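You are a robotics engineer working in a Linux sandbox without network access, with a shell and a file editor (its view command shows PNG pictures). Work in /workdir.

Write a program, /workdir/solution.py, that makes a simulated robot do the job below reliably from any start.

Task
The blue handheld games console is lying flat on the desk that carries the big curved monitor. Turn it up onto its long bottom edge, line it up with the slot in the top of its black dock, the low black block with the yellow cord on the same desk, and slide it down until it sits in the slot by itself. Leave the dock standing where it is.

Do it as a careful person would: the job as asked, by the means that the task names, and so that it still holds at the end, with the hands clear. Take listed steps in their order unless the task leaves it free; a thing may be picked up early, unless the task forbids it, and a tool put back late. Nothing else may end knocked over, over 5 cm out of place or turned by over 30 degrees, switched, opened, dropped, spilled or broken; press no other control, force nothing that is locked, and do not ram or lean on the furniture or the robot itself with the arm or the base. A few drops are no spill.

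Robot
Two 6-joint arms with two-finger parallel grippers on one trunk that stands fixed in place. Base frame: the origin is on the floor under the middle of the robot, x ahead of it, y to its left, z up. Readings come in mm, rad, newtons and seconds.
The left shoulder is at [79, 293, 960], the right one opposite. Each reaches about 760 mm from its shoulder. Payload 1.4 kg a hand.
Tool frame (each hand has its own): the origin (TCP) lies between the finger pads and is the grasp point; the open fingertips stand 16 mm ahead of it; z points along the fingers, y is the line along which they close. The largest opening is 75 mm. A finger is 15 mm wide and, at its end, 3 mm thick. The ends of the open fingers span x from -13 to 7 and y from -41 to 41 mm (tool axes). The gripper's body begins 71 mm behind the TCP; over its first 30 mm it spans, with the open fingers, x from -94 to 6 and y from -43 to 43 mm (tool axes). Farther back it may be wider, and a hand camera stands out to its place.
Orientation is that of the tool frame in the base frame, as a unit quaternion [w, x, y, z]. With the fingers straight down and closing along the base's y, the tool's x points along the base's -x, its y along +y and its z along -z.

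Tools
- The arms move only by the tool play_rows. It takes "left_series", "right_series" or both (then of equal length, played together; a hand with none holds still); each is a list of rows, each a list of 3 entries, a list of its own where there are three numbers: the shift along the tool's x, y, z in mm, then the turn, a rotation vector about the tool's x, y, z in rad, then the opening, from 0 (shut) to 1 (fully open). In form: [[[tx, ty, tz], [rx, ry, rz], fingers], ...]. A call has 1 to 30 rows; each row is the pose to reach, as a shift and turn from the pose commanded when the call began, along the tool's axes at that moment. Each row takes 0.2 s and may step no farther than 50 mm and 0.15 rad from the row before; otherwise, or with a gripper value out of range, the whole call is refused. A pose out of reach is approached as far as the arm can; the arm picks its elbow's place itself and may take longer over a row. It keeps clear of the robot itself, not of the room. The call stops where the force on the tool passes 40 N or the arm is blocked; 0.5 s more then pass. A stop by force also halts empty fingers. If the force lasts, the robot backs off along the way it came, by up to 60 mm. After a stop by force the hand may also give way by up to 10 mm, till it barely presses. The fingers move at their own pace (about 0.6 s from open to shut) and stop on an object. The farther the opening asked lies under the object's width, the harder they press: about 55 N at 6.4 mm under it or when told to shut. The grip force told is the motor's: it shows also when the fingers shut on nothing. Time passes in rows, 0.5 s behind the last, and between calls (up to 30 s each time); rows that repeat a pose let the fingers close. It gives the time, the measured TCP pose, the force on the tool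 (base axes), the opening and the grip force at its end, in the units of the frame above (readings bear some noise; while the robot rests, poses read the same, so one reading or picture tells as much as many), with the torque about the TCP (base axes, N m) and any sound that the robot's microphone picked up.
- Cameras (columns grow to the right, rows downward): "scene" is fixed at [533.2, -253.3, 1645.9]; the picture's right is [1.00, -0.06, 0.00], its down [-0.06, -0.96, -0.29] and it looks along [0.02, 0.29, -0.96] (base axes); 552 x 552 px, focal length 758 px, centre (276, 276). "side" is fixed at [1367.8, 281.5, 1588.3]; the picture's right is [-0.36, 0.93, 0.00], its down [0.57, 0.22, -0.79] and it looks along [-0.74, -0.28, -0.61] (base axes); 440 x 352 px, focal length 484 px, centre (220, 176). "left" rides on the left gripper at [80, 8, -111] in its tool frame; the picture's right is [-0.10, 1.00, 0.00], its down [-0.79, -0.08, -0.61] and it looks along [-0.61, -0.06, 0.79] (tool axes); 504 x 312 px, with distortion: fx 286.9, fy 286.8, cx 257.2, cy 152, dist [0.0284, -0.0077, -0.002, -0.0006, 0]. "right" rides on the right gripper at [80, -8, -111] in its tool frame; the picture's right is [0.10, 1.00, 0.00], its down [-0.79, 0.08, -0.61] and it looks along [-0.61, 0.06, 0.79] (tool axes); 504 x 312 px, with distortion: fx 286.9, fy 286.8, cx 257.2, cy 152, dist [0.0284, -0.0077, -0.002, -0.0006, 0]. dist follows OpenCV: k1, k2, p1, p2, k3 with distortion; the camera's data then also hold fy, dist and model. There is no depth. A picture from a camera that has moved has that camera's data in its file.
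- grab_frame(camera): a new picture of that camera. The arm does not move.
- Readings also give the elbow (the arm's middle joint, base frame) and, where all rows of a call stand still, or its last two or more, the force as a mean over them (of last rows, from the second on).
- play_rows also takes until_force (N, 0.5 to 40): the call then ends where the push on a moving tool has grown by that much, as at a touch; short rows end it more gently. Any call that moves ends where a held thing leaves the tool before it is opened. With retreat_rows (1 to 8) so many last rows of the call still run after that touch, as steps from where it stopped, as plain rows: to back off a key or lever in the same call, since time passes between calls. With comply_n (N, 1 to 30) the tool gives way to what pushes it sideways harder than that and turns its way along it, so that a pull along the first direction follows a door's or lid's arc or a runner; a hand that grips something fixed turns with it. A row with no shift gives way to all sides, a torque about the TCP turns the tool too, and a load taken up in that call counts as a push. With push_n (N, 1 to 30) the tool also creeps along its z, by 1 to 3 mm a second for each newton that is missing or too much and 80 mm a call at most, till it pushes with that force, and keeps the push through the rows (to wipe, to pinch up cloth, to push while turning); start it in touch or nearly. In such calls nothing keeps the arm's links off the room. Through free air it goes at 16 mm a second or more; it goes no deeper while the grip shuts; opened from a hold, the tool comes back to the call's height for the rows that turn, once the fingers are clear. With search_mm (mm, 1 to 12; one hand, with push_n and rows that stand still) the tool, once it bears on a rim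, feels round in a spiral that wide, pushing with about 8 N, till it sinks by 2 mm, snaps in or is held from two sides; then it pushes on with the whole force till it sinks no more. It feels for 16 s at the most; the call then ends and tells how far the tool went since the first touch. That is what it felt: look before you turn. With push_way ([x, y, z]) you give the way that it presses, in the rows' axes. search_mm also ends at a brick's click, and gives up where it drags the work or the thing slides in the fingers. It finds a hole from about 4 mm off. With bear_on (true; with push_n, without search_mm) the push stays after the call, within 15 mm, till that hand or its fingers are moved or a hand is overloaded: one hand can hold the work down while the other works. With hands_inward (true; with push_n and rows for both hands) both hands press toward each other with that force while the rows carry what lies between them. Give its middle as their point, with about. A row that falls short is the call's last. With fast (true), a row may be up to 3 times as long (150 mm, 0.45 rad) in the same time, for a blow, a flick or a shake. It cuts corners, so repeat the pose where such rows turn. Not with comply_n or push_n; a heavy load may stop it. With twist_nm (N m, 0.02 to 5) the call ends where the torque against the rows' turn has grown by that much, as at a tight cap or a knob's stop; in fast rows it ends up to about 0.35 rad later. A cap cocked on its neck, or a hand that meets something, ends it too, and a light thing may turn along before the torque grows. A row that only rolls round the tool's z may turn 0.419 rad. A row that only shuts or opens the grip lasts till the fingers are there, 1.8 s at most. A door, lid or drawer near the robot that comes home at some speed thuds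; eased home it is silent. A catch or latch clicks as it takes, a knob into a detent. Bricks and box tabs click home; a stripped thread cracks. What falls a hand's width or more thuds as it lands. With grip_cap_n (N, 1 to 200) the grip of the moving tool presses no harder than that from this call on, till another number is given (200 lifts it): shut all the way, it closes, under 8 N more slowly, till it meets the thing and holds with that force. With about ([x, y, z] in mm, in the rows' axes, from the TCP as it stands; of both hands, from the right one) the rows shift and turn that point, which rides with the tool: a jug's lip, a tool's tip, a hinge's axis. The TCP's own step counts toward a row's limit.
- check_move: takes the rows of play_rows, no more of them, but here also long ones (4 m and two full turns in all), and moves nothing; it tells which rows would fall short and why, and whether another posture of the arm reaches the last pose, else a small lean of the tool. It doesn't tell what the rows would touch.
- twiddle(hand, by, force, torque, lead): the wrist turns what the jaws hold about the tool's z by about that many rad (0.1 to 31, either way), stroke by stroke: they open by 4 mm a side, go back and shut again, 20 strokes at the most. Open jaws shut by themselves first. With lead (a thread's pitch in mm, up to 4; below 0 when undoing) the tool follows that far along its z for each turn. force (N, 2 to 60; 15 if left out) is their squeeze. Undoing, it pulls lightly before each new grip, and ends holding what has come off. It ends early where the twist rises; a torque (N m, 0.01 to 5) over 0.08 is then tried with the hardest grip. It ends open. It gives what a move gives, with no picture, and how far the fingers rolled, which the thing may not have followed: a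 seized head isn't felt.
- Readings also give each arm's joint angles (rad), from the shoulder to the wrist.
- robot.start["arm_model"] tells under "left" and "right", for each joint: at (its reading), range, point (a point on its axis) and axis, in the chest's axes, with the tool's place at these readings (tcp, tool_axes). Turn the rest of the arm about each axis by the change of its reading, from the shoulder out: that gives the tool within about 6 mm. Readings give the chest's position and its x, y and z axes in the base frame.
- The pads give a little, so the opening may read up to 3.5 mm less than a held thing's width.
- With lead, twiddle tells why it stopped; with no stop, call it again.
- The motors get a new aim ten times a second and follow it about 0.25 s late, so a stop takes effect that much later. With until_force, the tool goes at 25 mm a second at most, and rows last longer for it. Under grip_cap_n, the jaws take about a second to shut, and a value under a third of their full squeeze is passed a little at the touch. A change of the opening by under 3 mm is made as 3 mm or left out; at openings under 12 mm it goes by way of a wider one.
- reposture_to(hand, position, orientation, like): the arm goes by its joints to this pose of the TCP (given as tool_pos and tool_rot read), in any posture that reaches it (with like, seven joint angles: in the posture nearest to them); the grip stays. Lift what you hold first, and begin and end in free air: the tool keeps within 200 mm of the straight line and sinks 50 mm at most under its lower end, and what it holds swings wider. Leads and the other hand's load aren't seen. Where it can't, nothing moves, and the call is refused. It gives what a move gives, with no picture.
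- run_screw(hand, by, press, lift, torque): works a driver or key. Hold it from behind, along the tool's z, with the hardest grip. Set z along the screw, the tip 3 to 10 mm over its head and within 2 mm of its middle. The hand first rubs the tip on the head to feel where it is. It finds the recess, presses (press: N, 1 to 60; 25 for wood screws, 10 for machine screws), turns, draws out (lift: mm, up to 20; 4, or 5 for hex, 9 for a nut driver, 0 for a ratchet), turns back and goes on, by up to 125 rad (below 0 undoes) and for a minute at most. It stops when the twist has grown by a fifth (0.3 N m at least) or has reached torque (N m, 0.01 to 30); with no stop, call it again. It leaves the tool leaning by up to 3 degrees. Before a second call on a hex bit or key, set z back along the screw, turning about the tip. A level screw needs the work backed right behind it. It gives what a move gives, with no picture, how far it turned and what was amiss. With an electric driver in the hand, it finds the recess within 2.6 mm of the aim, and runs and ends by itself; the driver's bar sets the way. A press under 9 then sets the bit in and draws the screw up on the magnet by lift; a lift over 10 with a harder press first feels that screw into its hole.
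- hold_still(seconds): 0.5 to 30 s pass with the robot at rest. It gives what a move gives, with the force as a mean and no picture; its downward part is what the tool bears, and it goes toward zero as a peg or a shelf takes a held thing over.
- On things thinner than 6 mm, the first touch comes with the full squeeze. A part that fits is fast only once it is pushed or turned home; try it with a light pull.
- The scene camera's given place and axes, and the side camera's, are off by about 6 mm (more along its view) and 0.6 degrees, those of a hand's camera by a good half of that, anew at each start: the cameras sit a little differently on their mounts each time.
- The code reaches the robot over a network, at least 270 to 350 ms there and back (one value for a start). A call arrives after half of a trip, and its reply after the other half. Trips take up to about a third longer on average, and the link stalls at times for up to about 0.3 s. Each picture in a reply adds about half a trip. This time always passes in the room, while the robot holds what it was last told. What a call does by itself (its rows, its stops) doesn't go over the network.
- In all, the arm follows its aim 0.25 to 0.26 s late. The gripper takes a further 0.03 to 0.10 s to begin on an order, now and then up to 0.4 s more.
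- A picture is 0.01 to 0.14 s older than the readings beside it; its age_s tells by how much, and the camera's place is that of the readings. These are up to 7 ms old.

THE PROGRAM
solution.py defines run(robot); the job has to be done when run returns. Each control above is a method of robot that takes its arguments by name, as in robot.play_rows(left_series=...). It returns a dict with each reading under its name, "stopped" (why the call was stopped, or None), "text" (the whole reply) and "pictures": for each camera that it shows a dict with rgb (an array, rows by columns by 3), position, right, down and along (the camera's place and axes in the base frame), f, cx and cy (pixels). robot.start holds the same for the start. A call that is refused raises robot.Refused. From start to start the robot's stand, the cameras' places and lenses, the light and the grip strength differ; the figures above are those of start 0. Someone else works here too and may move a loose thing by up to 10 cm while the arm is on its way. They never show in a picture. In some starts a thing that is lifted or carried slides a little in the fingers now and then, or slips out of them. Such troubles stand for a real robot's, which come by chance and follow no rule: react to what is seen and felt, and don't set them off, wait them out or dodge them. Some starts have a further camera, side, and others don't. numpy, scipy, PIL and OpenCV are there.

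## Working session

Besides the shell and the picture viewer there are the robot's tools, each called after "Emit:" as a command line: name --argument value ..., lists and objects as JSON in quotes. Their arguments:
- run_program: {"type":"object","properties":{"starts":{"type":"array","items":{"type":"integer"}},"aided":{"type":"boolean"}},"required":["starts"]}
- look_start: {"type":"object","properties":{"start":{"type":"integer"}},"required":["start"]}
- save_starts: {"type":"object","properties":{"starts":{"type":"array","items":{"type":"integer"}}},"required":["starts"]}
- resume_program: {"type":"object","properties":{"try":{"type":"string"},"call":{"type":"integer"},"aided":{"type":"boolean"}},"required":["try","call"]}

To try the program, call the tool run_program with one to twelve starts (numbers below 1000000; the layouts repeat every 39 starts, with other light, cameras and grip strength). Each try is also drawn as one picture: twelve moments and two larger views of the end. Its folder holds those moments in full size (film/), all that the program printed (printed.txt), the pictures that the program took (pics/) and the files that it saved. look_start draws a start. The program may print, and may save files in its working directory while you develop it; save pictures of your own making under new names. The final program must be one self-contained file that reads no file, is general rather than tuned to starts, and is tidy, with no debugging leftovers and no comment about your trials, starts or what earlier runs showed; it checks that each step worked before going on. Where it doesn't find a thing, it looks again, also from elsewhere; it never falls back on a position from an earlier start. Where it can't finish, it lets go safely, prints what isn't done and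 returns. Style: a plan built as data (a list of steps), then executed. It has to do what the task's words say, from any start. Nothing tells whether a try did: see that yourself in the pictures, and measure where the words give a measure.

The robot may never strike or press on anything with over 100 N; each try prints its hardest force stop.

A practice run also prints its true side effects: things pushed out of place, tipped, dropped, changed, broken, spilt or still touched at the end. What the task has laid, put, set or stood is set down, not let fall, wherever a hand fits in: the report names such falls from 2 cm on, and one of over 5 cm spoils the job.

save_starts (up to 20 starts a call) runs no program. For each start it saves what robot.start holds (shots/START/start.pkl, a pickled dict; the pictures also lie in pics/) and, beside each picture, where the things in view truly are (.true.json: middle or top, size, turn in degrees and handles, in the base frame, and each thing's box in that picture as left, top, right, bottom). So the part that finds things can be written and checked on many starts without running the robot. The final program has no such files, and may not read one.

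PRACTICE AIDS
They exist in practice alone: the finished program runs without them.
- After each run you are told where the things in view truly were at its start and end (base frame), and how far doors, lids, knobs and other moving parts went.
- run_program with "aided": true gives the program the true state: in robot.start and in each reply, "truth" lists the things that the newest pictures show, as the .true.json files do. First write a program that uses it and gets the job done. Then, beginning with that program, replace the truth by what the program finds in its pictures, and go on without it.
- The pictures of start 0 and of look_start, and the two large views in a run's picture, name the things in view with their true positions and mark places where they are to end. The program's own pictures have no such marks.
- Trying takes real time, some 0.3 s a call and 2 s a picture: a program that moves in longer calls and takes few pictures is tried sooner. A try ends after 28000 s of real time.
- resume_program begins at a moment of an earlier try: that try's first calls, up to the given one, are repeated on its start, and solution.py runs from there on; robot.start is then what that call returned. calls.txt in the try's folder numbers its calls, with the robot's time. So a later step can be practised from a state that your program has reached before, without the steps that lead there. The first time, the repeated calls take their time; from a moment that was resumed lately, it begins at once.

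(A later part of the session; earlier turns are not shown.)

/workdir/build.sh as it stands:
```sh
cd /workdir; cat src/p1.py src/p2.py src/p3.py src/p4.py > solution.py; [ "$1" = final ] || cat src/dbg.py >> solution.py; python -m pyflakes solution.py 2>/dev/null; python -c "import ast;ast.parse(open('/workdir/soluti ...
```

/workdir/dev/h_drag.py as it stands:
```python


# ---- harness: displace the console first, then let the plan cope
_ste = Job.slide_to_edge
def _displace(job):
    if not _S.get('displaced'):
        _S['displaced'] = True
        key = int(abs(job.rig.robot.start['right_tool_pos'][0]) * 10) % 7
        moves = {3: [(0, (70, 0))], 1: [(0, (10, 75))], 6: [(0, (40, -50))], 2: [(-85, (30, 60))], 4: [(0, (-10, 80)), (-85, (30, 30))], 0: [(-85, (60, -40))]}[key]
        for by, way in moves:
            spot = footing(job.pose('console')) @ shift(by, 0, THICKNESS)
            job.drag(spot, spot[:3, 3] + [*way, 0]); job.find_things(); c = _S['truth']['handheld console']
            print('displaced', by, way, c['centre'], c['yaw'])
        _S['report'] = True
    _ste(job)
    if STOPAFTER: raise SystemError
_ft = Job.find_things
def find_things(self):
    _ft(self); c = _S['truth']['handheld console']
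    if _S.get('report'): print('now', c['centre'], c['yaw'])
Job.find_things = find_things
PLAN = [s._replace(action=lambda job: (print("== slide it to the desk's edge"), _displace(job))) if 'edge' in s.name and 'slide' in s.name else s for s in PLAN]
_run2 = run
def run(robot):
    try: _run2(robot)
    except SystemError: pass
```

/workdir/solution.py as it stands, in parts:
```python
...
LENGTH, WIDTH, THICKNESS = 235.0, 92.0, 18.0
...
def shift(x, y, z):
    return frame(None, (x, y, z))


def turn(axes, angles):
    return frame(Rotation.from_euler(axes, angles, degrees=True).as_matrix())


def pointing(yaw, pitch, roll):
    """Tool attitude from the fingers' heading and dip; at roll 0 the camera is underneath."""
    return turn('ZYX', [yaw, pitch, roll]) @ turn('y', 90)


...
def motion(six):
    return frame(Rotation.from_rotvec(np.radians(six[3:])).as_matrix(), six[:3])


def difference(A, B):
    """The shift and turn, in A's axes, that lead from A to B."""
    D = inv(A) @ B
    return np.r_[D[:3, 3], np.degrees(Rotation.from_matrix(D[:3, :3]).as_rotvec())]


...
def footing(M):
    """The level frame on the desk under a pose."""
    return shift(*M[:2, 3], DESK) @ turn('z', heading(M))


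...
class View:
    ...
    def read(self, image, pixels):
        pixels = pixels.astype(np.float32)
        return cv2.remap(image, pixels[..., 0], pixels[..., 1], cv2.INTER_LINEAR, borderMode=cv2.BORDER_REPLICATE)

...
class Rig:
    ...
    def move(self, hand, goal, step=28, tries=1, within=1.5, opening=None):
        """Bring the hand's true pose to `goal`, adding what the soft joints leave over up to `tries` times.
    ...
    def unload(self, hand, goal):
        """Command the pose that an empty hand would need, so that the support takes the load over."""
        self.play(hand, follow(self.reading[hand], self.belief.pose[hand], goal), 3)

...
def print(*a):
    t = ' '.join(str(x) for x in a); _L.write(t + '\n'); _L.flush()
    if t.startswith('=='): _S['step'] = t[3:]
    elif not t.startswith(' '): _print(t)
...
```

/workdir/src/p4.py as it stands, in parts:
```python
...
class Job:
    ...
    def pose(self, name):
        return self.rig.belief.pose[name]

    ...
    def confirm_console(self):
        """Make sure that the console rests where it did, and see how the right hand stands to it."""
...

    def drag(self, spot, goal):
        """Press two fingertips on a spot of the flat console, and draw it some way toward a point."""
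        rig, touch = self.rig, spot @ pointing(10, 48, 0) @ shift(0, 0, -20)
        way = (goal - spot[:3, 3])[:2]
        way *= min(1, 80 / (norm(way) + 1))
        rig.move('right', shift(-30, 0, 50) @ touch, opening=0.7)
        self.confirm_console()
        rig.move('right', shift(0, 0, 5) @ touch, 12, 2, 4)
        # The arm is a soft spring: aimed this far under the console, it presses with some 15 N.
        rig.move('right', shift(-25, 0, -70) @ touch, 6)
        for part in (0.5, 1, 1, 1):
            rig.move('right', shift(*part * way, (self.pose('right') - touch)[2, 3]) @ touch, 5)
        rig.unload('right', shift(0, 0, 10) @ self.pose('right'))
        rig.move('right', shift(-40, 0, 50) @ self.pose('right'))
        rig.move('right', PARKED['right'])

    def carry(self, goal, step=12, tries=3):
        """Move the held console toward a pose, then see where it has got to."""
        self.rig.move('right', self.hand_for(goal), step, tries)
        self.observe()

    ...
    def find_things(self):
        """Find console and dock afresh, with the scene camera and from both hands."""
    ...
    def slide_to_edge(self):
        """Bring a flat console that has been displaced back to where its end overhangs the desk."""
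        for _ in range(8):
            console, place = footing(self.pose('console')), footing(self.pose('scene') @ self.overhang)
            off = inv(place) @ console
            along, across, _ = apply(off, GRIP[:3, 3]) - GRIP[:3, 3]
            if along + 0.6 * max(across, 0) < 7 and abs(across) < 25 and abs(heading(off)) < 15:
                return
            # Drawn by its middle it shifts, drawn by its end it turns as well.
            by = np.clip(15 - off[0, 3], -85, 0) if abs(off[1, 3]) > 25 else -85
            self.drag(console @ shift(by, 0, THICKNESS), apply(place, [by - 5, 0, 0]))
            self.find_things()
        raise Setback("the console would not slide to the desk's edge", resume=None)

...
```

```bash
cd /workdir; python dev/summ.py 020 | cut -c1-260; grep -v "^clock\|   left" runs/020_start9/log.txt | sed 's/ dock \[.*//' | cut -c1-210 | awk '/== slide it to/{f=1} f' | head -44; echo; grep -v "^  #\|^clock\|   left" runs/020_start0/log.txt | cut -c1-170 | awk '/^displaced/{f=1} f' | head -14
```

```text
   0 t 267 dock {} grip [-1.  4.  1.] [ 1. -0.  3.] miss 2 err [1.6 1.4 1.7] | [-3.1 0.5 58. ] yaw 0 tilt 0 foot 12 displaced 0 (70, 0) [676.0, -168.0, 729.0] 0.0 now [649.0, -171.0, 729.0] -1.0 now [639.0, -172.0, 729.0] 0.0 contacts 7.1 Could not bring it to
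   1 t 193 dock {} grip [-2.  2.  1.] [-1.  1. -4.] miss 0 err [1.1 0.9 1.1] | [ 0.9 -0.5 58. ] yaw 0 tilt 0 foot 12 displaced 0 (10, 75) [637.0, -31.0, 729.0] 4.0 now [627.0, -56.0, 729.0] -1.0 contacts 7.1 Done: the console sits in its dock.
   2 t 187 dock {} grip [ 3.  1. -2.] [ 3.  0. -3.] miss 0 err [1.1 1.2 1.3] | [-4.5 0.1 58. ] yaw 0 tilt 0 foot 12 displaced 0 (40, -50) [603.0, -139.0, 729.0] -3.0 now [589.0, -131.0, 729.0] 2.0 contacts 6.6 take:STOP stopped in row 4 (right hand): the Done:
   3 t 196 dock {} grip [ 3.  0. -0.] [ 4.  0. -1.] miss 0 err [1.6 1.4 1.7] | [-5.9 -2.5 58. ] yaw -1 tilt 0 foot 12 displaced -85 (30, 60) [648.0, -80.0, 729.0] 2.0 now [628.0, -103.0, 729.0] -1.0 contacts 6.4 Done: the console sits in its dock.
   8 t 224 dock {} grip [2. 2. 1.] [3. 3. 1.] miss 2 err [1.6 1.3 1.6] | [-2.6 1.4 58. ] yaw 0 tilt 0 foot 12 displaced 0 (-10, 80) [628.0, -131.0, 729.0] 5.0 displaced -85 (30, 30) [633.0, -127.0, 729.0] 5.0 now [623.0, -148.0, 729.0] -2.0 contacts 6.9 Done: 
   9 t 300 dock {} grip [0. 0. 0.] [0. 0. 0.] miss 0 err  | [-490.8 -520.5 -711. ] yaw -129 tilt 90 foot -720 displaced -85 (60, -40) [656.0, -84.0, 729.0] -1.0 Could not slide it to the desk's edge: the console is not to be seen. Could not find the console an
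== slide it to the desk's edge
   right at [514. -67. 809.] cmd [205.4 153.3 -60.8] moved [205.4 154.8 -58.1] off [1.2 1.1 8.2] [ 0.2 -1.1  0.3] F [-6.4, -5.0, 1.9] gap 53.1 q4 -0.08 t 21.9   
  #0 scene cons:0.89/30 EST [-109.  -226.3    9.1] ypr [-28.3   0.   -0. ] grip [-18.4   9.2  76.6] [ 58.5  10.9 -67.7] TRUE [-107.2 -227.3    9. ] yaw -28 tilt 90 foot 0
  #1 scene cons:0.88/30 EST [-108.9 -227.     9.1] ypr [-27.9   0.   -0. ] grip [-18.9  10.9  76.6] [ 58.8  10.6 -67.5] TRUE [-107.2 -227.3    9. ] yaw -28 tilt 90 foot 0
  #2 right cons:0.64/64 EST [-109.  -227.     9.1] ypr [-27.8   0.   -0. ] grip [-11.    4.6  73.2] [ 58.6  12.3 -66.5] TRUE [-107.2 -227.3    9. ] yaw -28 tilt 90 foot 0
   right at [536. -63. 764.] cmd [ 22.7  -7.1 -44.3] moved [ 21.   -5.9 -45.4] off [-0.5  2.3  7.1] [ 0.5 -0.3  0.4] F [-4.0, -2.8, 2.6] gap 53.1 q4 -0.15 t 24.9   
   right at [567. -38. 758.] cmd [-20.4  10.6 -73.9] moved [39.6  6.7 -5.4] off [59.4 -1.6 75.7] [ -0.6 -15.   -0.6] F [0.2, 0.0, 10.3] gap 53.1 q4 -0.57 t 28.3   
   right at [580. -76. 756.] cmd [-20.8 -39.6   0. ] moved [ -7.1 -39.1  -1.9] off [73.1 -1.  73.8] [ -0.9 -17.5  -0.9] F [-0.7, 0.3, 9.9] gap 53.1 q4 -0.20 t 31.4   
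   right at [589. -92. 756.] cmd [  3.4 -32.3   0. ] moved [  0.6 -18.3   0.3] off [70.3 13.  74.1] [  0.4 -15.9   1.8] F [-5.2, 2.7, 12.5] gap 52.8 q4 -0.07 t 33.6   
   right at [ 596. -102.  757.] cmd [  2.8 -14.    0. ] moved [  2.3 -12.3   0.1] off [69.8 14.6 74.2] [  1.  -15.5   3. ] F [-5.5, 1.2, 13.8] gap 52.8 q4 -0.10 t 35.0   
   right at [ 597. -102.  757.] cmd [ 0.5 -1.7  0. ] moved [ 0.3 -0.3  0.3] off [69.5 16.  74.5] [  1.4 -15.3   3.4] F [-0.9, 2.4, 13.4] gap 53.1 q4 -0.10 t 36.4   
   right at [ 595. -102.  763.] cmd [69.5 16.  84.5] moved [-1.7  1.3  5.9] off [-1.7  1.3 -4.1] [ 0.1  0.2 -0.1] F [2.2, 0.7, -3.6] gap 53.1 q4 -0.08 t 43.2   
   right at [ 558. -100.  815.] cmd [-35.3  18.8  50. ] moved [-31.2  18.6  52.6] off [ 2.4  1.1 -1.5] [ 0.  -0.6  0.4] F [8.3, 2.8, -3.0] gap 53.1 q4 -0.05 t 44.6   
   right at [ 395. -296.  869.] cmd [-237.9  -95.5   51.3] moved [-236.6  -96.7   53.5] off [ 3.7 -0.1  0.7] [-0.3 -0.6 -0.1] F [4.3, 0.3, -1.3] gap 53.1 q4 0.30 t 47.4   
   right at [ 377. -188. 1007.] cmd [ 42.1 103.  137.6] moved [ 35.9 104.  138.3] off [-3.1  0.9  1.6] [ 0.4 -1.   0.3] F [-6.4, -2.4, -4.6] gap 75.0 q4 1.01 t 51.4   
 find4 console [658.2 -81.8 729. ] -1 up 1.0 [0.89, 0.82, 0.79]  TRUE [-101.6 -250.7    9. ] yaw -29 tilt 90 foot 0
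 find5
   right at [ 403. -299.  868.] cmd [ -33.5 -108.7 -143. ] moved [ -29.1 -110.1 -139.9] off [ 1.3 -0.6  4.7] [-0.3 -0.8 -0.1] F [2.3, 0.1, 1.6] gap 75.0 q4 0.34 t 58.5   
displaced -85 (60, -40) [656.0, -84.0, 729.0] -1.0
   right at [526. -82. 810.] cmd [212.5 132.  -60.2] moved [210.3 134.  -57.2] off [-0.8  1.4  7.7] [ 0.2 -0.8  0.7] F [-3.1, -2.5, 3.4] gap 53.1 q4 -0.06 t 61.3   
  #3 scene cons:0.84/28 EST [-103.8 -250.8    9.1] ypr [-29.   0.  -0.] grip [-20.5   9.   76.9] [ 58.8  11.2 -67.7] TRUE [-101.6 -250.7    9. ] yaw -29 tilt 90 foot 0
  #4 scene cons:0.82/29 EST [-103.5 -251.2    9.1] ypr [-28.7   0.   -0. ] grip [-21.   10.   76.7] [ 59.   11.  -67.5] TRUE [-101.6 -250.7    9. ] yaw -29 tilt 90 foot 0
  #5 right cons:0.63/65 EST [-103.6 -251.2    9.1] ypr [-28.6  -0.   -0. ] grip [-15.    5.9  74.1] [ 59.2  12.  -66.2] TRUE [-101.6 -250.7    9. ] yaw -29 tilt 90 foot 0
   right at [553. -76. 766.] cmd [ 25.4 -10.  -45.2] moved [ 26.6  -7.6 -44.8] off [0.4 3.9 8.1] [ 0.6 -0.9  0.4] F [-5.9, -2.6, 3.8] gap 53.1 q4 -0.15 t 64.3   
   right at [584. -57. 758.] cmd [-23.3   9.2 -75.4] moved [35.8  1.9 -7.8] off [59.4 -3.4 75.8] [ -1.2 -14.8  -0.7] F [1.2, -0.6, 9.3] gap 53.1 q4 -0.53 t 68.0   
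   right at [558. -62. 756.] cmd [-43.4   8.6   0. ] moved [-25.2   8.3  -1.5] off [77.7 -3.7 74.3] [ -1.1 -18.   -1. ] F [0.9, 0.6, 9.6] gap 53.1 q4 -0.24 t 70.9   
   right at [538. -64. 755.] cmd [-24.7  13.3   0. ] moved [-18.5   7.7  -1.2] off [84.  -9.3 73.1] [ -2.5 -19.1  -0.7] F [3.7, -0.4, 10.7] gap 53.1 q4 -0.23 t 72.9   
   right at [534. -63. 755.] cmd [-6.3  5.6  0. ] moved [-3.1  2.7  0.1] off [ 87.2 -12.2  73.2] [ -3.6 -19.7  -1. ] F [2.7, -1.3, 11.0] gap 53.1 q4 -0.22 t 74.4   
   right at [530. -64. 753.] cmd [-3.2  2.9 -0. ] moved [-3.8  0.8 -2.4] off [ 86.5 -14.3  70.8] [ -4.1 -19.5  -1.1] F [5.4, 1.0, 8.7] gap 53.1 q4 -0.21 t 75.6   
   right at [524. -64. 756.] cmd [ 86.5 -14.3  80.8] moved [-5.2  2.2  3.7] off [-5.2  2.2 -6.3] [0.5 0.8 0.2] F [-1.2, 0.6, -1.8] gap 53.1 q4 -0.18 t 82.4   
   right at [491. -63. 811.] cmd [-35.3  18.8  50. ] moved [-28.7  17.   55. ] off [ 1.4  0.4 -1.3] [ 0.4 -0.2  0.4] F [6.1, 3.6, -2.8] gap 53.1 q4 -0.11 t 83.8   
   right at [ 390. -295.  866.] cmd [-196.  -159.4   55.8] moved [-198.6 -157.6   54.8] off [-1.2  2.2 -2.3] [ 0.4 -0.2 -0.2] F [0.2, 1.2, -3.9] gap 53.1 q4 0.29 t 86.7   
   right at [ 382. -187. 1011.] cmd [ 45.5 100.1 141. ] moved [ 43.6  99.3 144.9] off [-3.   1.4  1.6] [ 0.1 -0.6  0.4] F [-4.9, -2.4, -3.9] gap 75.0 q4 1.02 t 90.7   
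 find6 console None TRUE [-490.8 -520.5 -711. ] yaw -129 tilt 90 foot -720
   right at [ 415. -326.  950.] cmd [ -37.8 -137.1  -64.3] moved [ -35.7 -138.3  -61.2] off [-0.5  0.3  5.1] [-0.5 -1.  -0.5] F [0.2, 1.1, 1.3] gap 75.0 q4 0.78 t 102.1   
 find7 console None TRUE [-490.8 -520.5 -711. ] yaw -129 tilt 90 foot -720
Could not slide it to the desk's edge: the console is not to be seen.
== set it down
== clear the hands
   right at [ 395. -295.  866.] cmd [ -5.4  36.7 -81.9] moved [ -3.4  36.  -83.4] off [ 1.2 -0.1  2.4] [ 0.3 -1.   0.4] F [1.4, -0.3, 2.1] gap 75.0 q4 0.31 t 112.5   
== find the console and the dock
   right at [ 381. -184. 1005.] cmd [ 40.9 102.5 141.6] moved [ 40.3 105.1 139.5] off [-0.7  2.6 -2.2] [-0.  -0.3  0. ] F [-4.3, -2.4, -2.4] gap 75.0 q4 1.01 t 117.3   
 find8 console None TRUE [-490.8 -520.5 -711. ] yaw -129 tilt 90 foot -720
   right at [ 413. -327.  952.] cmd [ -39.  -140.6  -58.3] moved [ -39.6 -142.4  -53.3] off [-0.9  1.2  3.2] [-0.7 -0.1 -0.6] F [-0.6, 0.1, 3.2] gap 75.0 q4 0.79 t 128.8   

displaced 0 (70, 0) [676.0, -168.0, 729.0] 0.0
   right at [ 548. -165.  806.] cmd [194.8  44.4 -61.2] moved [189.1  45.5 -64. ] off [-5.4  1.6 -2.6] [0.3 0.2 0.2] F [-7.4, -2.6, 1.5] gap 52.9 q4 -0.16 t 64.5   
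   right at [ 584. -164.  768.] cmd [ 30.3 -16.9 -38.5] moved [ 32.8 -15.6 -37.5] off [-3.   2.9 -1.6] [ 0.3  0.2 -0.1] F [-6.4, -1.1, 2.2] gap 52.9 q4 -0.19 t 67.7   
   right at [ 613. -154.  760.] cmd [-24.5  10.4 -76. ] moved [30.4 -5.1 -8.7] off [ 52.  -12.6  65.8] [ -3.8 -13.5   0. ] F [2.8, -0.6, 9.1] gap 52.9 q4 -0.61 t 71.3   
   right at [ 580. -164.  758.] cmd [-50.9  14.5   0. ] moved [-33.6   6.9  -2. ] off [ 69.2 -20.2  63.8] [ -5.7 -16.1   0.3] F [1.9, 0.0, 8.9] gap 52.9 q4 -0.33 t 74.5  
   right at [ 553. -164.  758.] cmd [-35.3  18.3   0. ] moved [-24.3  12.2   0. ] off [ 80.2 -26.4  63.8] [ -6.4 -18.1   0.2] F [6.1, 0.7, 9.1] gap 52.9 q4 -0.38 t 77.0  
   right at [ 546. -163.  758.] cmd [-10.9   6.2   0. ] moved [-5.6  3.9  0. ] off [ 85.5 -28.6  63.8] [ -6.7 -19.4   0. ] F [5.9, -0.2, 8.0] gap 52.9 q4 -0.37 t 78.5   
   right at [ 542. -163.  757.] cmd [-5.3  2.3  0. ] moved [-4.1  2.4 -0.3] off [ 86.7 -28.5  63.5] [ -6.7 -19.3   0. ] F [5.2, 0.2, 8.7] gap 52.9 q4 -0.34 t 79.7   
   right at [ 539. -165.  763.] cmd [ 86.7 -28.5  73.5] moved [-3.3 -0.5  5.8] off [-3.3 -0.5 -4.2] [ 0.   0.3 -0.1] F [-3.0, -0.6, 0.5] gap 52.9 q4 -0.32 t 86.7   
   right at [ 502. -163.  809.] cmd [-35.3  18.8  50. ] moved [-31.2  19.3  46.2] off [ 0.8  0.  -8. ] [ 0.5 -0.1  0.1] F [5.0, 1.4, -2.3] gap 52.9 q4 -0.25 t 88.1   
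   right at [ 393. -299.  867.] cmd [-155.   -70.9   60.1] moved [-160.1  -69.4   57.8] off [ -4.3   1.4 -10.3] [ 0.6  1.2 -0. ] F [4.1, -0.2, -2.2] gap 52.9 q4 0.35 t 90
   right at [ 391. -189. 1016.] cmd [ 47.9 100.5 142.3] moved [ 49.6  98.3 148.8] off [-2.6 -0.9 -3.8] [ 0.6 -0.3  0.1] F [-5.8, -2.5, -4.4] gap 75.1 q4 1.01 t 94.6   
 find6 console [ 654.9 -167.5  729. ] -1 up 1.0 [0.93, 0.92, 0.84]  TRUE [-101.6 -235.9    9. ] yaw -29 tilt 90 foot 0 dock [628.0, 85.0] 28.0 cpu 2.4
 find7 dock [632.4  88.2 719.9] 28 up 1.0 [0.77, 0.88, 0.89] EST [-102.3 -236.1    9.5] ypr [-29.2  -0.   -0.1] grip [-153.2  -16.8  279.7] [ 64.6  35.9 -64.4] TRUE [-101
```

View /workdir/runs/020_start9/film.png

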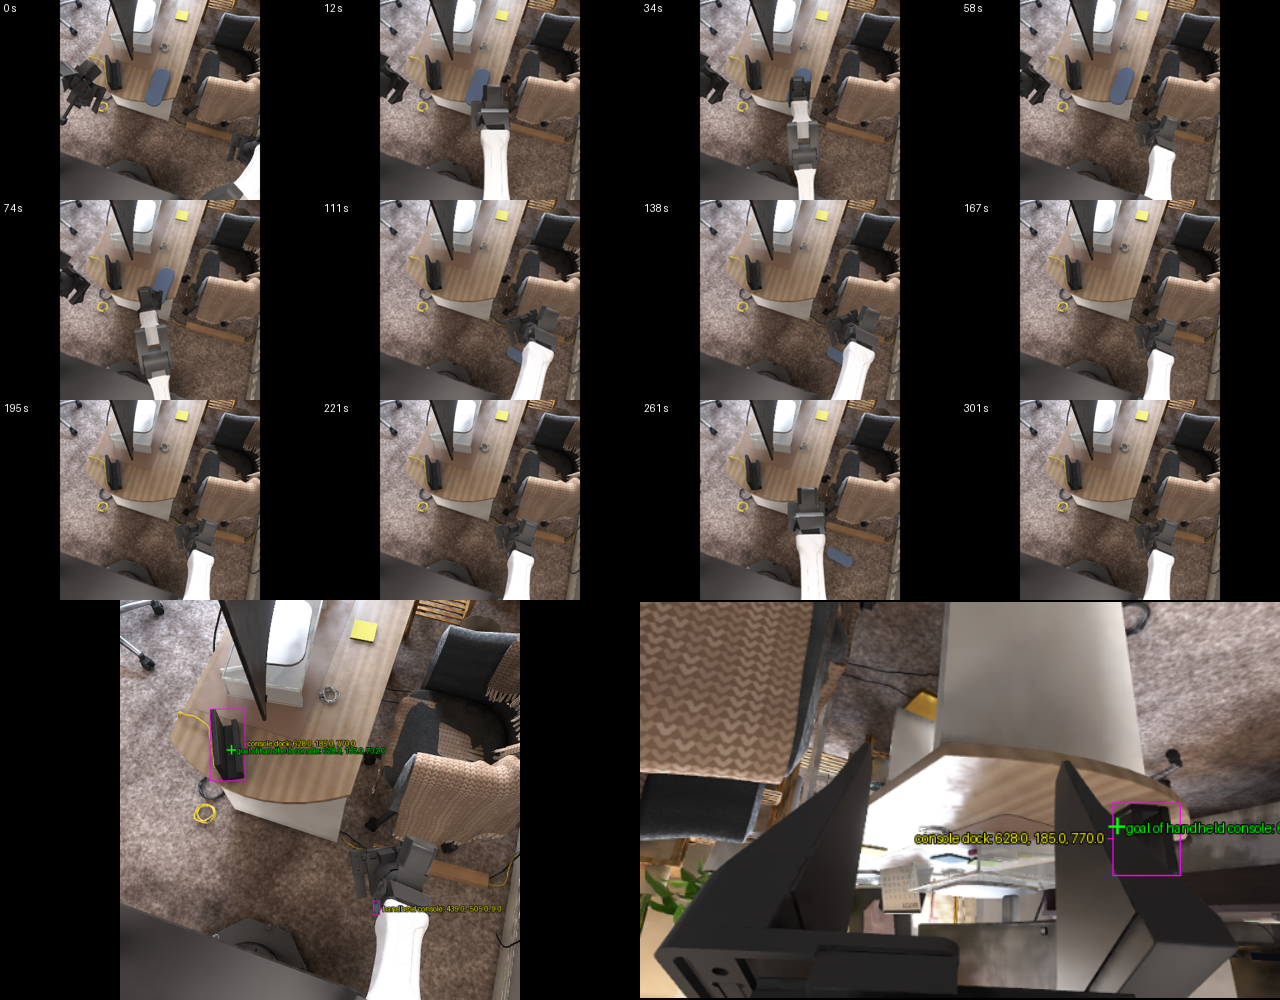

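```bash
cd /workdir; python - <<'EOF'
p=open('src/p4.py').read()
a=p.index("    def drag(self"); b=p.index("    def carry(self")
p=p[:a]+'''    def drag(self, spot, goal):
        """Press two fingertips on a spot of the flat console, and draw it some way toward a level pose."""
        rig, fingers = self.rig, pointing(15, 60, 0) @ shift(0, 0, -20)
        way = difference(spot, goal)
        way /= max(1, norm(way[:2]) / 80, abs(way[5]) / 20)
        rig.move('right', shift(-30, 0, 50) @ spot @ fingers, opening=0.8)
        self.confirm_console()
        rig.move('right', shift(0, 0, 5) @ spot @ fingers, 12, 2, 4)
        # The arm is a soft spring: aimed this far under the spot, it presses on it with some 15 N.
        rig.move('right', shift(-45, -15, -85) @ spot @ fingers @ turn('y', 10), 6)
        for part in (0.5, 1, 1, 1):
            aim = spot @ motion(part * way) @ fingers
            aim[2, 3] = self.pose('right')[2, 3]
            rig.move('right', aim, 5)
        rig.unload('right', shift(0, 0, 10) @ self.pose('right'))
        rig.move('right', shift(-40, 0, 60) @ self.pose('right'))

'''+p[b:]
a=p.index("            # Drawn by its middle"); b=p.index("            self.find_things()\n        raise")
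p=p[:a]+'''            # The pressed spot has to be within reach, and to stay well over the desk so that the console cannot tip.
            by = np.clip(-15 - off[0, 3], -90, 0)
            self.drag(console @ shift(by, 0, THICKNESS), place @ shift(max(by - 5, -50), 0, THICKNESS))
'''+p[b:]
open('src/p4.py','w').write(p)
p=open('dev/h_drag.py').read()
a=p.index("        moves ="); b=p.index("        _S['report']")
p=p[:a]+'''        moves = {3: [(-20, 50, 0, 0), (-70, 45, 0, 0)], 1: [(-20, 10, 75, 15)], 6: [(-20, 40, -50, -20)], 2: [(-20, 30, 60, 20), (-50, 20, 30, 15)], 4: [(-20, 10, 75, 10), (-30, 10, 70, 12)], 0: [(-20, 60, -40, -15)]}[key]
        for by, x, y, yaw in moves:
            spot = footing(job.pose('console')) @ shift(by, 0, THICKNESS)
            job.drag(spot, shift(x, y, 0) @ spot @ turn('z', yaw)); job.find_things(); c = _S['truth']['handheld console']
            print('displaced', by, x, y, yaw, c['centre'], c['yaw'])
'''+p[b:]
open('dev/h_drag.py','w').write(p)
EOF
sh build.sh; sed s/STOPAFTER/True/ dev/h_drag.py >> solution.py
```

```text
(no output)
```

Emit:
run_program --starts '[0,1,2,3,8,9]' --aided true

```text
start 0: the program ran to its end; ended at 216 s after 94 calls; force stops 0; side effects: none; picture: runs/021_start0/film.png
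truly, at the start (base frame, mm): handheld console middle [640.0, -166.0, 729.0], turned 0.0 degrees; console dock slot top [628.0, 85.0, 732.0], turned 28.0 degrees; console dock middle [628.0, 85.0, 770.0], turned 28.0 degrees; curved monitor power button middle [719.0, -11.0, 901.0], slid to -0.0 (shut 0.0, open 2.0)
truly, at the end (base frame, mm): handheld console middle [639.0, -173.0, 729.0], turned 1.0 degrees; console dock slot top [628.0, 85.0, 732.0], turned 28.0 degrees; console dock middle [628.0, 85.0, 770.0], turned 28.0 degrees; curved monitor power button middle [719.0, -11.0, 901.0], slid to -0.0 (shut 0.0, open 2.0)
truly, parts that move: curved monitor power button slides from 0 (shut) to 2 (open) mm: -0 at the start, -0 to -0 on the way, -0 at the end
displaced -20 50 0 0 [691.0, -164.0, 729.0] 0.0
displaced -70 45 0 0 [739.0, -160.0, 729.0] 1.0
now [685.0, -175.0, 729.0] 0.0
now [656.0, -165.0, 729.0] 2.0
now [639.0, -173.0, 729.0] 1.0

start 1: the program ran to its end; ended at 320 s after 163 calls; force stops 0; side effects: none; picture: runs/021_start1/film.png
truly, at the start (base frame, mm): handheld console middle [640.0, -66.0, 729.0], turned 0.0 degrees; console dock slot top [628.0, 185.0, 732.0], turned 28.0 degrees; console dock middle [628.0, 185.0, 770.0], turned 28.0 degrees
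truly, at the end (base frame, mm): handheld console middle [658.0, -29.0, 729.0], turned 0.0 degrees; console dock slot top [628.0, 185.0, 732.0], turned 28.0 degrees; console dock middle [628.0, 185.0, 770.0], turned 28.0 degrees
truly, parts that move: curved monitor power button slides from 0 (shut) to 2 (open) mm: -0 at the start, -0 to -0 on the way, -0 at the end
displaced -20 10 75 15 [658.0, -29.0, 729.0] 0.0
now [658.0, -29.0, 729.0] 0.0
now [658.0, -29.0, 729.0] 0.0
now [658.0, -29.0, 729.0] 0.0
now [658.0, -29.0, 729.0] 0.0
now [658.0, -29.0, 729.0] 0.0
now [658.0, -29.0, 729.0] 0.0
now [658.0, -29.0, 729.0] 0.0
now [658.0, -29.0, 729.0] 0.0
Could not slide it to the desk's edge: the console would not slide to the desk's edge.
Not done: the console is not seated in its dock (the console would not slide to the desk's edge).

start 2: the program ran to its end; ended at 138 s after 60 calls; force stops 0; side effects: none; picture: runs/021_start2/film.png
truly, at the start (base frame, mm): handheld console middle [590.0, -116.0, 729.0], turned 0.0 degrees; console dock slot top [578.0, 135.0, 732.0], turned 28.0 degrees; console dock middle [578.0, 135.0, 770.0], turned 28.0 degrees; curved monitor power button middle [669.0, 39.0, 901.0], slid to -0.0 (shut 0.0, open 2.0)
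truly, at the end (base frame, mm): handheld console middle [587.0, -124.0, 729.0], turned 0.0 degrees; console dock slot top [578.0, 135.0, 732.0], turned 28.0 degrees; console dock middle [578.0, 135.0, 770.0], turned 28.0 degrees; curved monitor power button middle [669.0, 39.0, 901.0], slid to -0.0 (shut 0.0, open 2.0)
truly, parts that move: curved monitor power button slides from 0 (shut) to 2 (open) mm: -0 at the start, -0 to -0 on the way, -0 at the end
displaced -20 40 -50 -20 [631.0, -175.0, 729.0] -2.0
now [598.0, -114.0, 729.0] 1.0
now [587.0, -124.0, 729.0] 0.0

start 3: the program ran to its end; ended at 415 s after 182 calls; force stops 0; side effects: none; picture: runs/021_start3/film.png
truly, at the start (base frame, mm): handheld console middle [640.0, -116.0, 729.0], turned 0.0 degrees; console dock slot top [628.0, 135.0, 732.0], turned 28.0 degrees; console dock middle [628.0, 135.0, 770.0], turned 28.0 degrees; curved monitor power button middle [719.0, 39.0, 901.0], slid to -0.0 (shut 0.0, open 2.0)
truly, at the end (base frame, mm): handheld console middle [648.0, -131.0, 729.0], turned -12.0 degrees; console dock slot top [628.0, 135.0, 732.0], turned 28.0 degrees; console dock middle [628.0, 135.0, 770.0], turned 28.0 degrees
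truly, parts that move: curved monitor power button slides from 0 (shut) to 2 (open) mm: -0 at the start, -0 to -0 on the way, -0 at the end
displaced -20 30 60 20 [645.0, -66.0, 729.0] -9.0
displaced -50 20 30 15 [658.0, -54.0, 729.0] -19.0
now [653.0, -142.0, 729.0] -15.0
now [640.0, -128.0, 729.0] -12.0
now [649.0, -128.0, 729.0] -13.0
now [650.0, -129.0, 729.0] -12.0
now [647.0, -128.0, 729.0] -12.0
now [645.0, -127.0, 729.0] -12.0
now [647.0, -129.0, 729.0] -12.0
now [648.0, -131.0, 729.0] -12.0
Could not slide it to the desk's edge: the console would not slide to the desk's edge.
Not done: the console is not seated in its dock (the console would not slide to the desk's edge).

start 8: the program ran to its end; ended at 336 s after 146 calls; force stops 0; side effects: none; picture: runs/021_start8/film.png
truly, at the start (base frame, mm): handheld console middle [640.0, -166.0, 729.0], turned 0.0 degrees; console dock slot top [628.0, 85.0, 732.0], turned 28.0 degrees; console dock middle [628.0, 85.0, 770.0], turned 28.0 degrees
truly, at the end (base frame, mm): handheld console middle [634.0, -177.0, 729.0], turned -15.0 degrees; console dock slot top [628.0, 85.0, 732.0], turned 28.0 degrees; console dock middle [628.0, 85.0, 770.0], turned 28.0 degrees; curved monitor power button middle [720.0, -10.0, 901.0], slid to -0.0 (shut 0.0, open 2.0)
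truly, parts that move: curved monitor power button slides from 0 (shut) to 2 (open) mm: -0 at the start, -0 to -0 on the way, -0 at the end
displaced -20 10 75 10 [649.0, -111.0, 729.0] -13.0
displaced -30 10 70 12 [648.0, -80.0, 729.0] -33.0
now [660.0, -156.0, 729.0] -29.0
now [664.0, -172.0, 729.0] -28.0
now [659.0, -180.0, 729.0] -26.0
now [650.0, -182.0, 729.0] -24.0
now [646.0, -180.0, 729.0] -20.0
now [634.0, -177.0, 729.0] -15.0

start 9: the program ran to its end; ended at 98 s after 43 calls; force stops 0; side effects: none; picture: runs/021_start9/film.png
truly, at the start (base frame, mm): handheld console middle [640.0, -66.0, 729.0], turned 0.0 degrees; console dock slot top [628.0, 185.0, 732.0], turned 28.0 degrees; console dock middle [628.0, 185.0, 770.0], turned 28.0 degrees; curved monitor power button middle [719.0, 89.0, 901.0], slid to -0.0 (shut 0.0, open 2.0)
truly, at the end (base frame, mm): handheld console middle [619.0, -68.0, 729.0], turned 0.0 degrees; console dock slot top [628.0, 185.0, 732.0], turned 28.0 degrees; console dock middle [628.0, 185.0, 770.0], turned 28.0 degrees; curved monitor power button middle [719.0, 89.0, 901.0], slid to -0.0 (shut 0.0, open 2.0)
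truly, parts that move: curved monitor power button slides from 0 (shut) to 2 (open) mm: -0 at the start, -0 to -0 on the way, -0 at the end
displaced -20 60 -40 -15 [661.0, -94.0, 729.0] -1.0
now [619.0, -68.0, 729.0] 0.0
```

```bash
cd /workdir; g(){ grep -v "^  #\|^clock\|   left\| find" runs/021_start$1/log.txt | cut -c1-235 | sed 's/ gap.*q4/ q4/' | awk '/^displaced/{f=1} f'; }; echo start1; g 1 | head -12; echo start3; g 3 | awk '/^now/{n++} n==3' | head -12; echo start8; g 8 | awk '/^now/{n++} n==1' | head -12; echo start0; g 0 | awk '/^displaced/{n++} n==2' | head -12
```

```text
start1
displaced -20 10 75 15 [658.0, -29.0, 729.0] 0.0
   right at [608. -34. 869.] cmd [273.4 150.6 -65.8] moved [291.5 135.9   0.8] off [ 36.7 -14.2 102.4] [ -2.4 -15.3  -2.2] F [-6.1, -2.3, 0.2] q4 0.98 t 59.6   
   right at [607. -35. 852.] cmd [  11.9    0.3 -105.6] moved [ -1.3  -0.1 -16.9] off [ 36.7 -14.2 102.4] [ -2.4 -15.3  -2.2] F [-0.5, -0.6, 1.0] q4 0.99 t 61.9  SHORT (row 2: the arm is stretched; short by 12.0 mm and 0.0 rad
   right at [606. -36. 817.] cmd [ -33.6    8.2 -178.7] moved [ -0.7  -0.3 -35.2] off [ 36.7 -14.2 102.4] [ -2.4 -15.3  -2.2] F [0.2, -0.2, 0.4] q4 0.94 t 63.9  SHORT (row 6: the arm is stretched; short by 7.0 mm and 0.017 rad
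   right at [603. -44. 809.] cmd [-5.2 -9.8 -0. ] moved [-6.6 -5.4 -7.8] off [35.3 -9.8 94.6] [ -2.  -14.5  -2.2] F [7.9, 4.4, -0.3] q4 0.70 t 65.3   
   right at [594. -67. 802.] cmd [-17.6 -14.9   0. ] moved [-19.3 -15.9  -7.9] off [ 33.6 -10.8  86.7] [ -2.3 -14.1  -2.6] F [10.8, 5.4, -1.9] q4 0.55 t 67.1   
   right at [594. -66. 802.] cmd [1.7 1.  0. ] moved [0.3 0.4 0.3] off [ 32.2 -11.4  87. ] [ -2.5 -13.7  -2.8] F [3.9, 1.1, -1.4] q4 0.55 t 68.3   
   right at [595. -64. 802.] cmd [ 1.4  0.6 -0. ] moved [2.3 1.1 0.5] off [ 33.1 -10.9  87.5] [ -2.4 -14.1  -2.6] F [6.0, 3.1, -0.1] q4 0.53 t 69.6   
   right at [606. -68. 904.] cmd [ 33.1 -10.9  97.5] moved [  7.7  -8.2 101.9] off [ 7.7 -8.2 91.9] [ -2.4 -14.   -2.2] F [10.5, 4.8, -0.2] q4 0.33 t 76.4   
   right at [556. -68. 959.] cmd [-35.3  18.8  60. ] moved [-44.4  23.3  54.7] off [-1.4 -3.7 86.6] [ -2.5 -15.3  -2.1] F [7.3, 2.9, 0.6] q4 0.36 t 77.8   
   right at [ 385. -175.  953.] cmd [-195.2  -24.    44.7] moved [-200.6  -15.    -6.1] off [-6.9  5.4 35.6] [ -2.6 -15.3  -2.6] F [-1.1, 0.7, -0.2] q4 0.83 t 82.0   
   right at [ 420. -284.  861.] cmd [ -39.2 -107.6  -94.3] moved [ -20.8 -112.5  -91.2] off [11.5  0.5 38.6] [ -2.7 -15.3  -2.7] F [-0.8, 0.9, 2.3] q4 0.34 t 89.8   
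start3
now [649.0, -128.0, 729.0] -13.0
   right at [ 580. -112.  814.] cmd [244.2  72.8 -62.2] moved [243.3  74.2 -58.7] off [ 0.8  1.7 12.1] [-0.2 -1.4  0.7] F [-10.5, -5.1, 0.8] q4 0.39 t 220.2   
   right at [ 610. -111.  767.] cmd [ 25.  -15.7 -47.9] moved [ 26.5 -13.7 -47. ] off [ 2.2  3.7 13. ] [-0.  -1.3  0.4] F [-11.6, -3.1, 2.0] q4 0.38 t 223.4   
   right at [ 619. -112.  758.] cmd [-48.2   5.9 -90.9] moved [ 7.5 -4.2 -8.9] off [58.  -6.4 95.1] [ -4.3 -11.9   0.1] F [-5.2, -0.4, 19.9] q4 0.33 t 227.8   
   right at [ 614. -112.  757.] cmd [-16.6   7.6   0. ] moved [-4.7  2.4 -0.8] off [ 69.9 -11.6  94.3] [ -4.9 -14.3  -1.1] F [-4.1, 0.4, 19.1] q4 0.25 t 229.8   
   right at [ 608. -111.  757.] cmd [-19.4  10.6   0. ] moved [-4.5  2.8  0.4] off [ 84.8 -19.4  94.7] [ -5.5 -17.9  -1.8] F [-0.1, 0.8, 17.6] q4 0.17 t 231.8   
   right at [ 606. -109.  757.] cmd [-14.9   7.8   0. ] moved [-1.   2.9 -0.1] off [ 98.6 -24.3  94.6] [ -5.9 -21.2  -1.7] F [3.2, 0.7, 14.3] q4 0.17 t 233.6   
   right at [ 604. -109.  756.] cmd [-13.8   4.9   0. ] moved [-1.5  1.  -1.1] off [110.9 -28.2  93.5] [ -6.3 -24.6  -1.4] F [6.3, 2.2, 13.6] q4 0.17 t 235.1   
   right at [ 602. -108.  768.] cmd [110.9 -28.2 103.5] moved [-1.6  1.7 11.7] off [-1.6  1.7  1.7] [-0.3 -0.2  0.3] F [-3.3, -1.7, 0.3] q4 0.18 t 241.9   
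   right at [ 564. -107.  827.] cmd [-35.3  18.8  60. ] moved [-32.9  18.8  59.5] off [0.8 1.7 1.2] [ 0.  -0.8  0.6] F [8.5, 2.1, -2.9] q4 0.21 t 243.4   
   right at [ 382. -183. 1004.] cmd [-192.8   17.9  178.2] moved [-196.6   18.5  176.7] off [-3.2  2.4 -0.5] [ 0.1 -0.2 -0.2] F [-2.2, 0.3, -3.6] q4 0.99 t 248.0   
   right at [ 401. -291.  872.] cmd [ -38.2 -102.9 -140.9] moved [ -33.2 -104.3 -131.7] off [1.9 1.  8.6] [-0.2 -1.1  0.3] F [1.7, 1.3, 2.2] q4 0.28 t 256.2   
start8
now [660.0, -156.0, 729.0] -29.0
   right at [ 601. -130.  812.] cmd [252.   50.7 -63.6] moved [254.3  50.1 -61.1] off [4.  1.7 9.8] [ 0.1 -1.2  0.2] F [-11.5, -4.7, 1.2] q4 0.50 t 144.3   
   right at [ 622. -131.  767.] cmd [ 19.5 -11.8 -46.3] moved [ 18.1 -10.5 -45.5] off [ 2.6  2.9 10.6] [ 0.3 -1.4 -0.1] F [-11.5, -3.7, 1.9] q4 0.50 t 147.2   
   right at [ 621. -134.  755.] cmd [-45.4   6.6 -90.8] moved [ -1.6  -2.2 -12. ] off [46.4 -5.9 89.3] [-4.7 -9.  -0.4] F [-4.7, 2.1, 21.0] q4 0.48 t 151.4   
   right at [ 623. -135.  756.] cmd [-11.8  -4.1   0. ] moved [ 1.2 -2.4  1. ] off [59.4 -4.3 90.3] [ -5.  -11.4  -0.4] F [-2.6, 4.0, 21.0] q4 0.31 t 153.8   
   right at [ 617. -139.  758.] cmd [-27.6  -6.8  -0. ] moved [-7.4 -0.4  2.2] off [79.5  2.1 92.5] [ -3.2 -16.    1.5] F [-1.4, 3.8, 18.6] q4 0.18 t 156.2   
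   right at [ 615. -141.  757.] cmd [-20.1  -6.4   0. ] moved [-2.5 -1.1 -0.6] off [97.1  7.5 91.9] [ -1.6 -20.1   3.3] F [1.0, 5.9, 15.7] q4 0.18 t 158.1   
   right at [ 614. -153.  756.] cmd [-17.6  -5.4   0. ] moved [-6.9 -9.4 -1.4] off [107.9   3.5  90.5] [ -2.4 -22.8   3.3] F [2.3, 4.8, 14.9] q4 0.20 t 159.7   
   right at [ 610. -152.  765.] cmd [107.9   3.5 100.5] moved [-3.   3.1  9. ] off [-3.   3.1 -1. ] [ 0.2  0.6 -0.3] F [-4.0, -1.1, -0.4] q4 0.23 t 166.5   
   right at [ 575. -151.  824.] cmd [-35.3  18.8  60. ] moved [-30.2  17.1  59. ] off [ 2.1  1.4 -2. ] [-0.  -0.3  0. ] F [7.3, 2.9, -2.0] q4 0.26 t 167.8   
   right at [ 381. -188. 1004.] cmd [-185.1   58.9  181.8] moved [-189.2   57.8  179.8] off [-2.   0.3 -4.1] [ 0.2  0.4 -0.3] F [-2.3, -1.2, -4.1] q4 1.01 t 172.3   
   right at [ 401. -291.  874.] cmd [ -33.4 -101.  -140.8] moved [ -30.1  -99.9 -130. ] off [1.3 1.4 6.7] [-0.5 -0.7 -0.2] F [1.1, 1.4, 3.2] q4 0.32 t 181.7   
start0
displaced -70 45 0 0 [739.0, -160.0, 729.0] 1.0
   right at [ 614. -156.  812.] cmd [257.6  18.6 -58.8] moved [257.   17.9 -57.9] off [-0.6  0.6  0. ] [ 0.4 -0.6  0.2] F [-10.7, -3.4, 0.4] q4 0.44 t 100.7   
   right at [ 641. -154.  770.] cmd [ 24.4 -14.  -43.4] moved [ 24.7 -10.9 -42.7] off [-0.3  3.7  0.7] [ 0.5 -0.5  0. ] F [-4.1, -1.7, 0.0] q4 0.45 t 103.8   
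   right at [ 643. -157.  755.] cmd [-47.1   4.8 -90.7] moved [  0.6  -3.8 -14.8] off [47.3 -4.9 76.6] [-3.1 -9.9  0.4] F [-2.8, 1.0, 17.2] q4 0.41 t 108.3   
   right at [ 639. -158.  756.] cmd [-28.7  12.6  -0. ] moved [-3.9  1.6  0.5] off [ 72.1 -15.9  77.1] [ -5.6 -15.3   1.2] F [2.2, 1.9, 14.3] q4 0.15 t 110.6   
   right at [ 611. -160.  755.] cmd [-52.6  22.9   0. ] moved [-25.8  11.6  -0.2] off [ 98.9 -27.2  76.9] [ -7.6 -21.5   1.6] F [8.4, 2.2, 10.1] q4 0.03 t 113.9   
   right at [ 592. -162.  754.] cmd [-26.8  11.3   0. ] moved [-17.4   6.4  -1.7] off [108.3 -32.2  75.2] [ -8.2 -23.4   1.6] F [6.3, -0.5, 12.5] q4 0.12 t 116.0   
   right at [ 585. -163.  753.] cmd [-9.4  4.9  0. ] moved [-7.   2.6 -1. ] off [110.7 -34.5  74.2] [ -8.4 -23.7   1.4] F [5.0, 0.1, 14.0] q4 0.15 t 117.5   
   right at [ 582. -164.  762.] cmd [110.7 -34.5  84.2] moved [-3.4  0.2  9.2] off [-3.4  0.2 -0.8] [ 0.1  0.4 -0.1] F [-5.5, -2.2, 1.3] q4 0.17 t 124.4   
   right at [ 544. -162.  815.] cmd [-35.3  18.8  60. ] moved [-32.2  19.5  52.9] off [-0.3  0.9 -7.9] [0.7 0.2 0.2] F [8.0, 2.0, -0.9] q4 0.22 t 125.9   
   right at [ 388. -188. 1008.] cmd [-150.1   52.5  195. ] moved [-149.4   51.   194.5] off [-0.6 -0.5 -9.3] [ 0.7  0.7 -0.3] F [-3.4, -1.3, -4.3] q4 1.01 t 130.6   
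   right at [ 399. -292.  874.] cmd [ -40.5  -99.7 -143.3] moved [ -39.5  -97.5 -134. ] off [ 0.5  1.7 -0. ] [0.2 0.1 0.2] F [1.0, 0.9, 4.0] q4 0.32 t 138.3   
```

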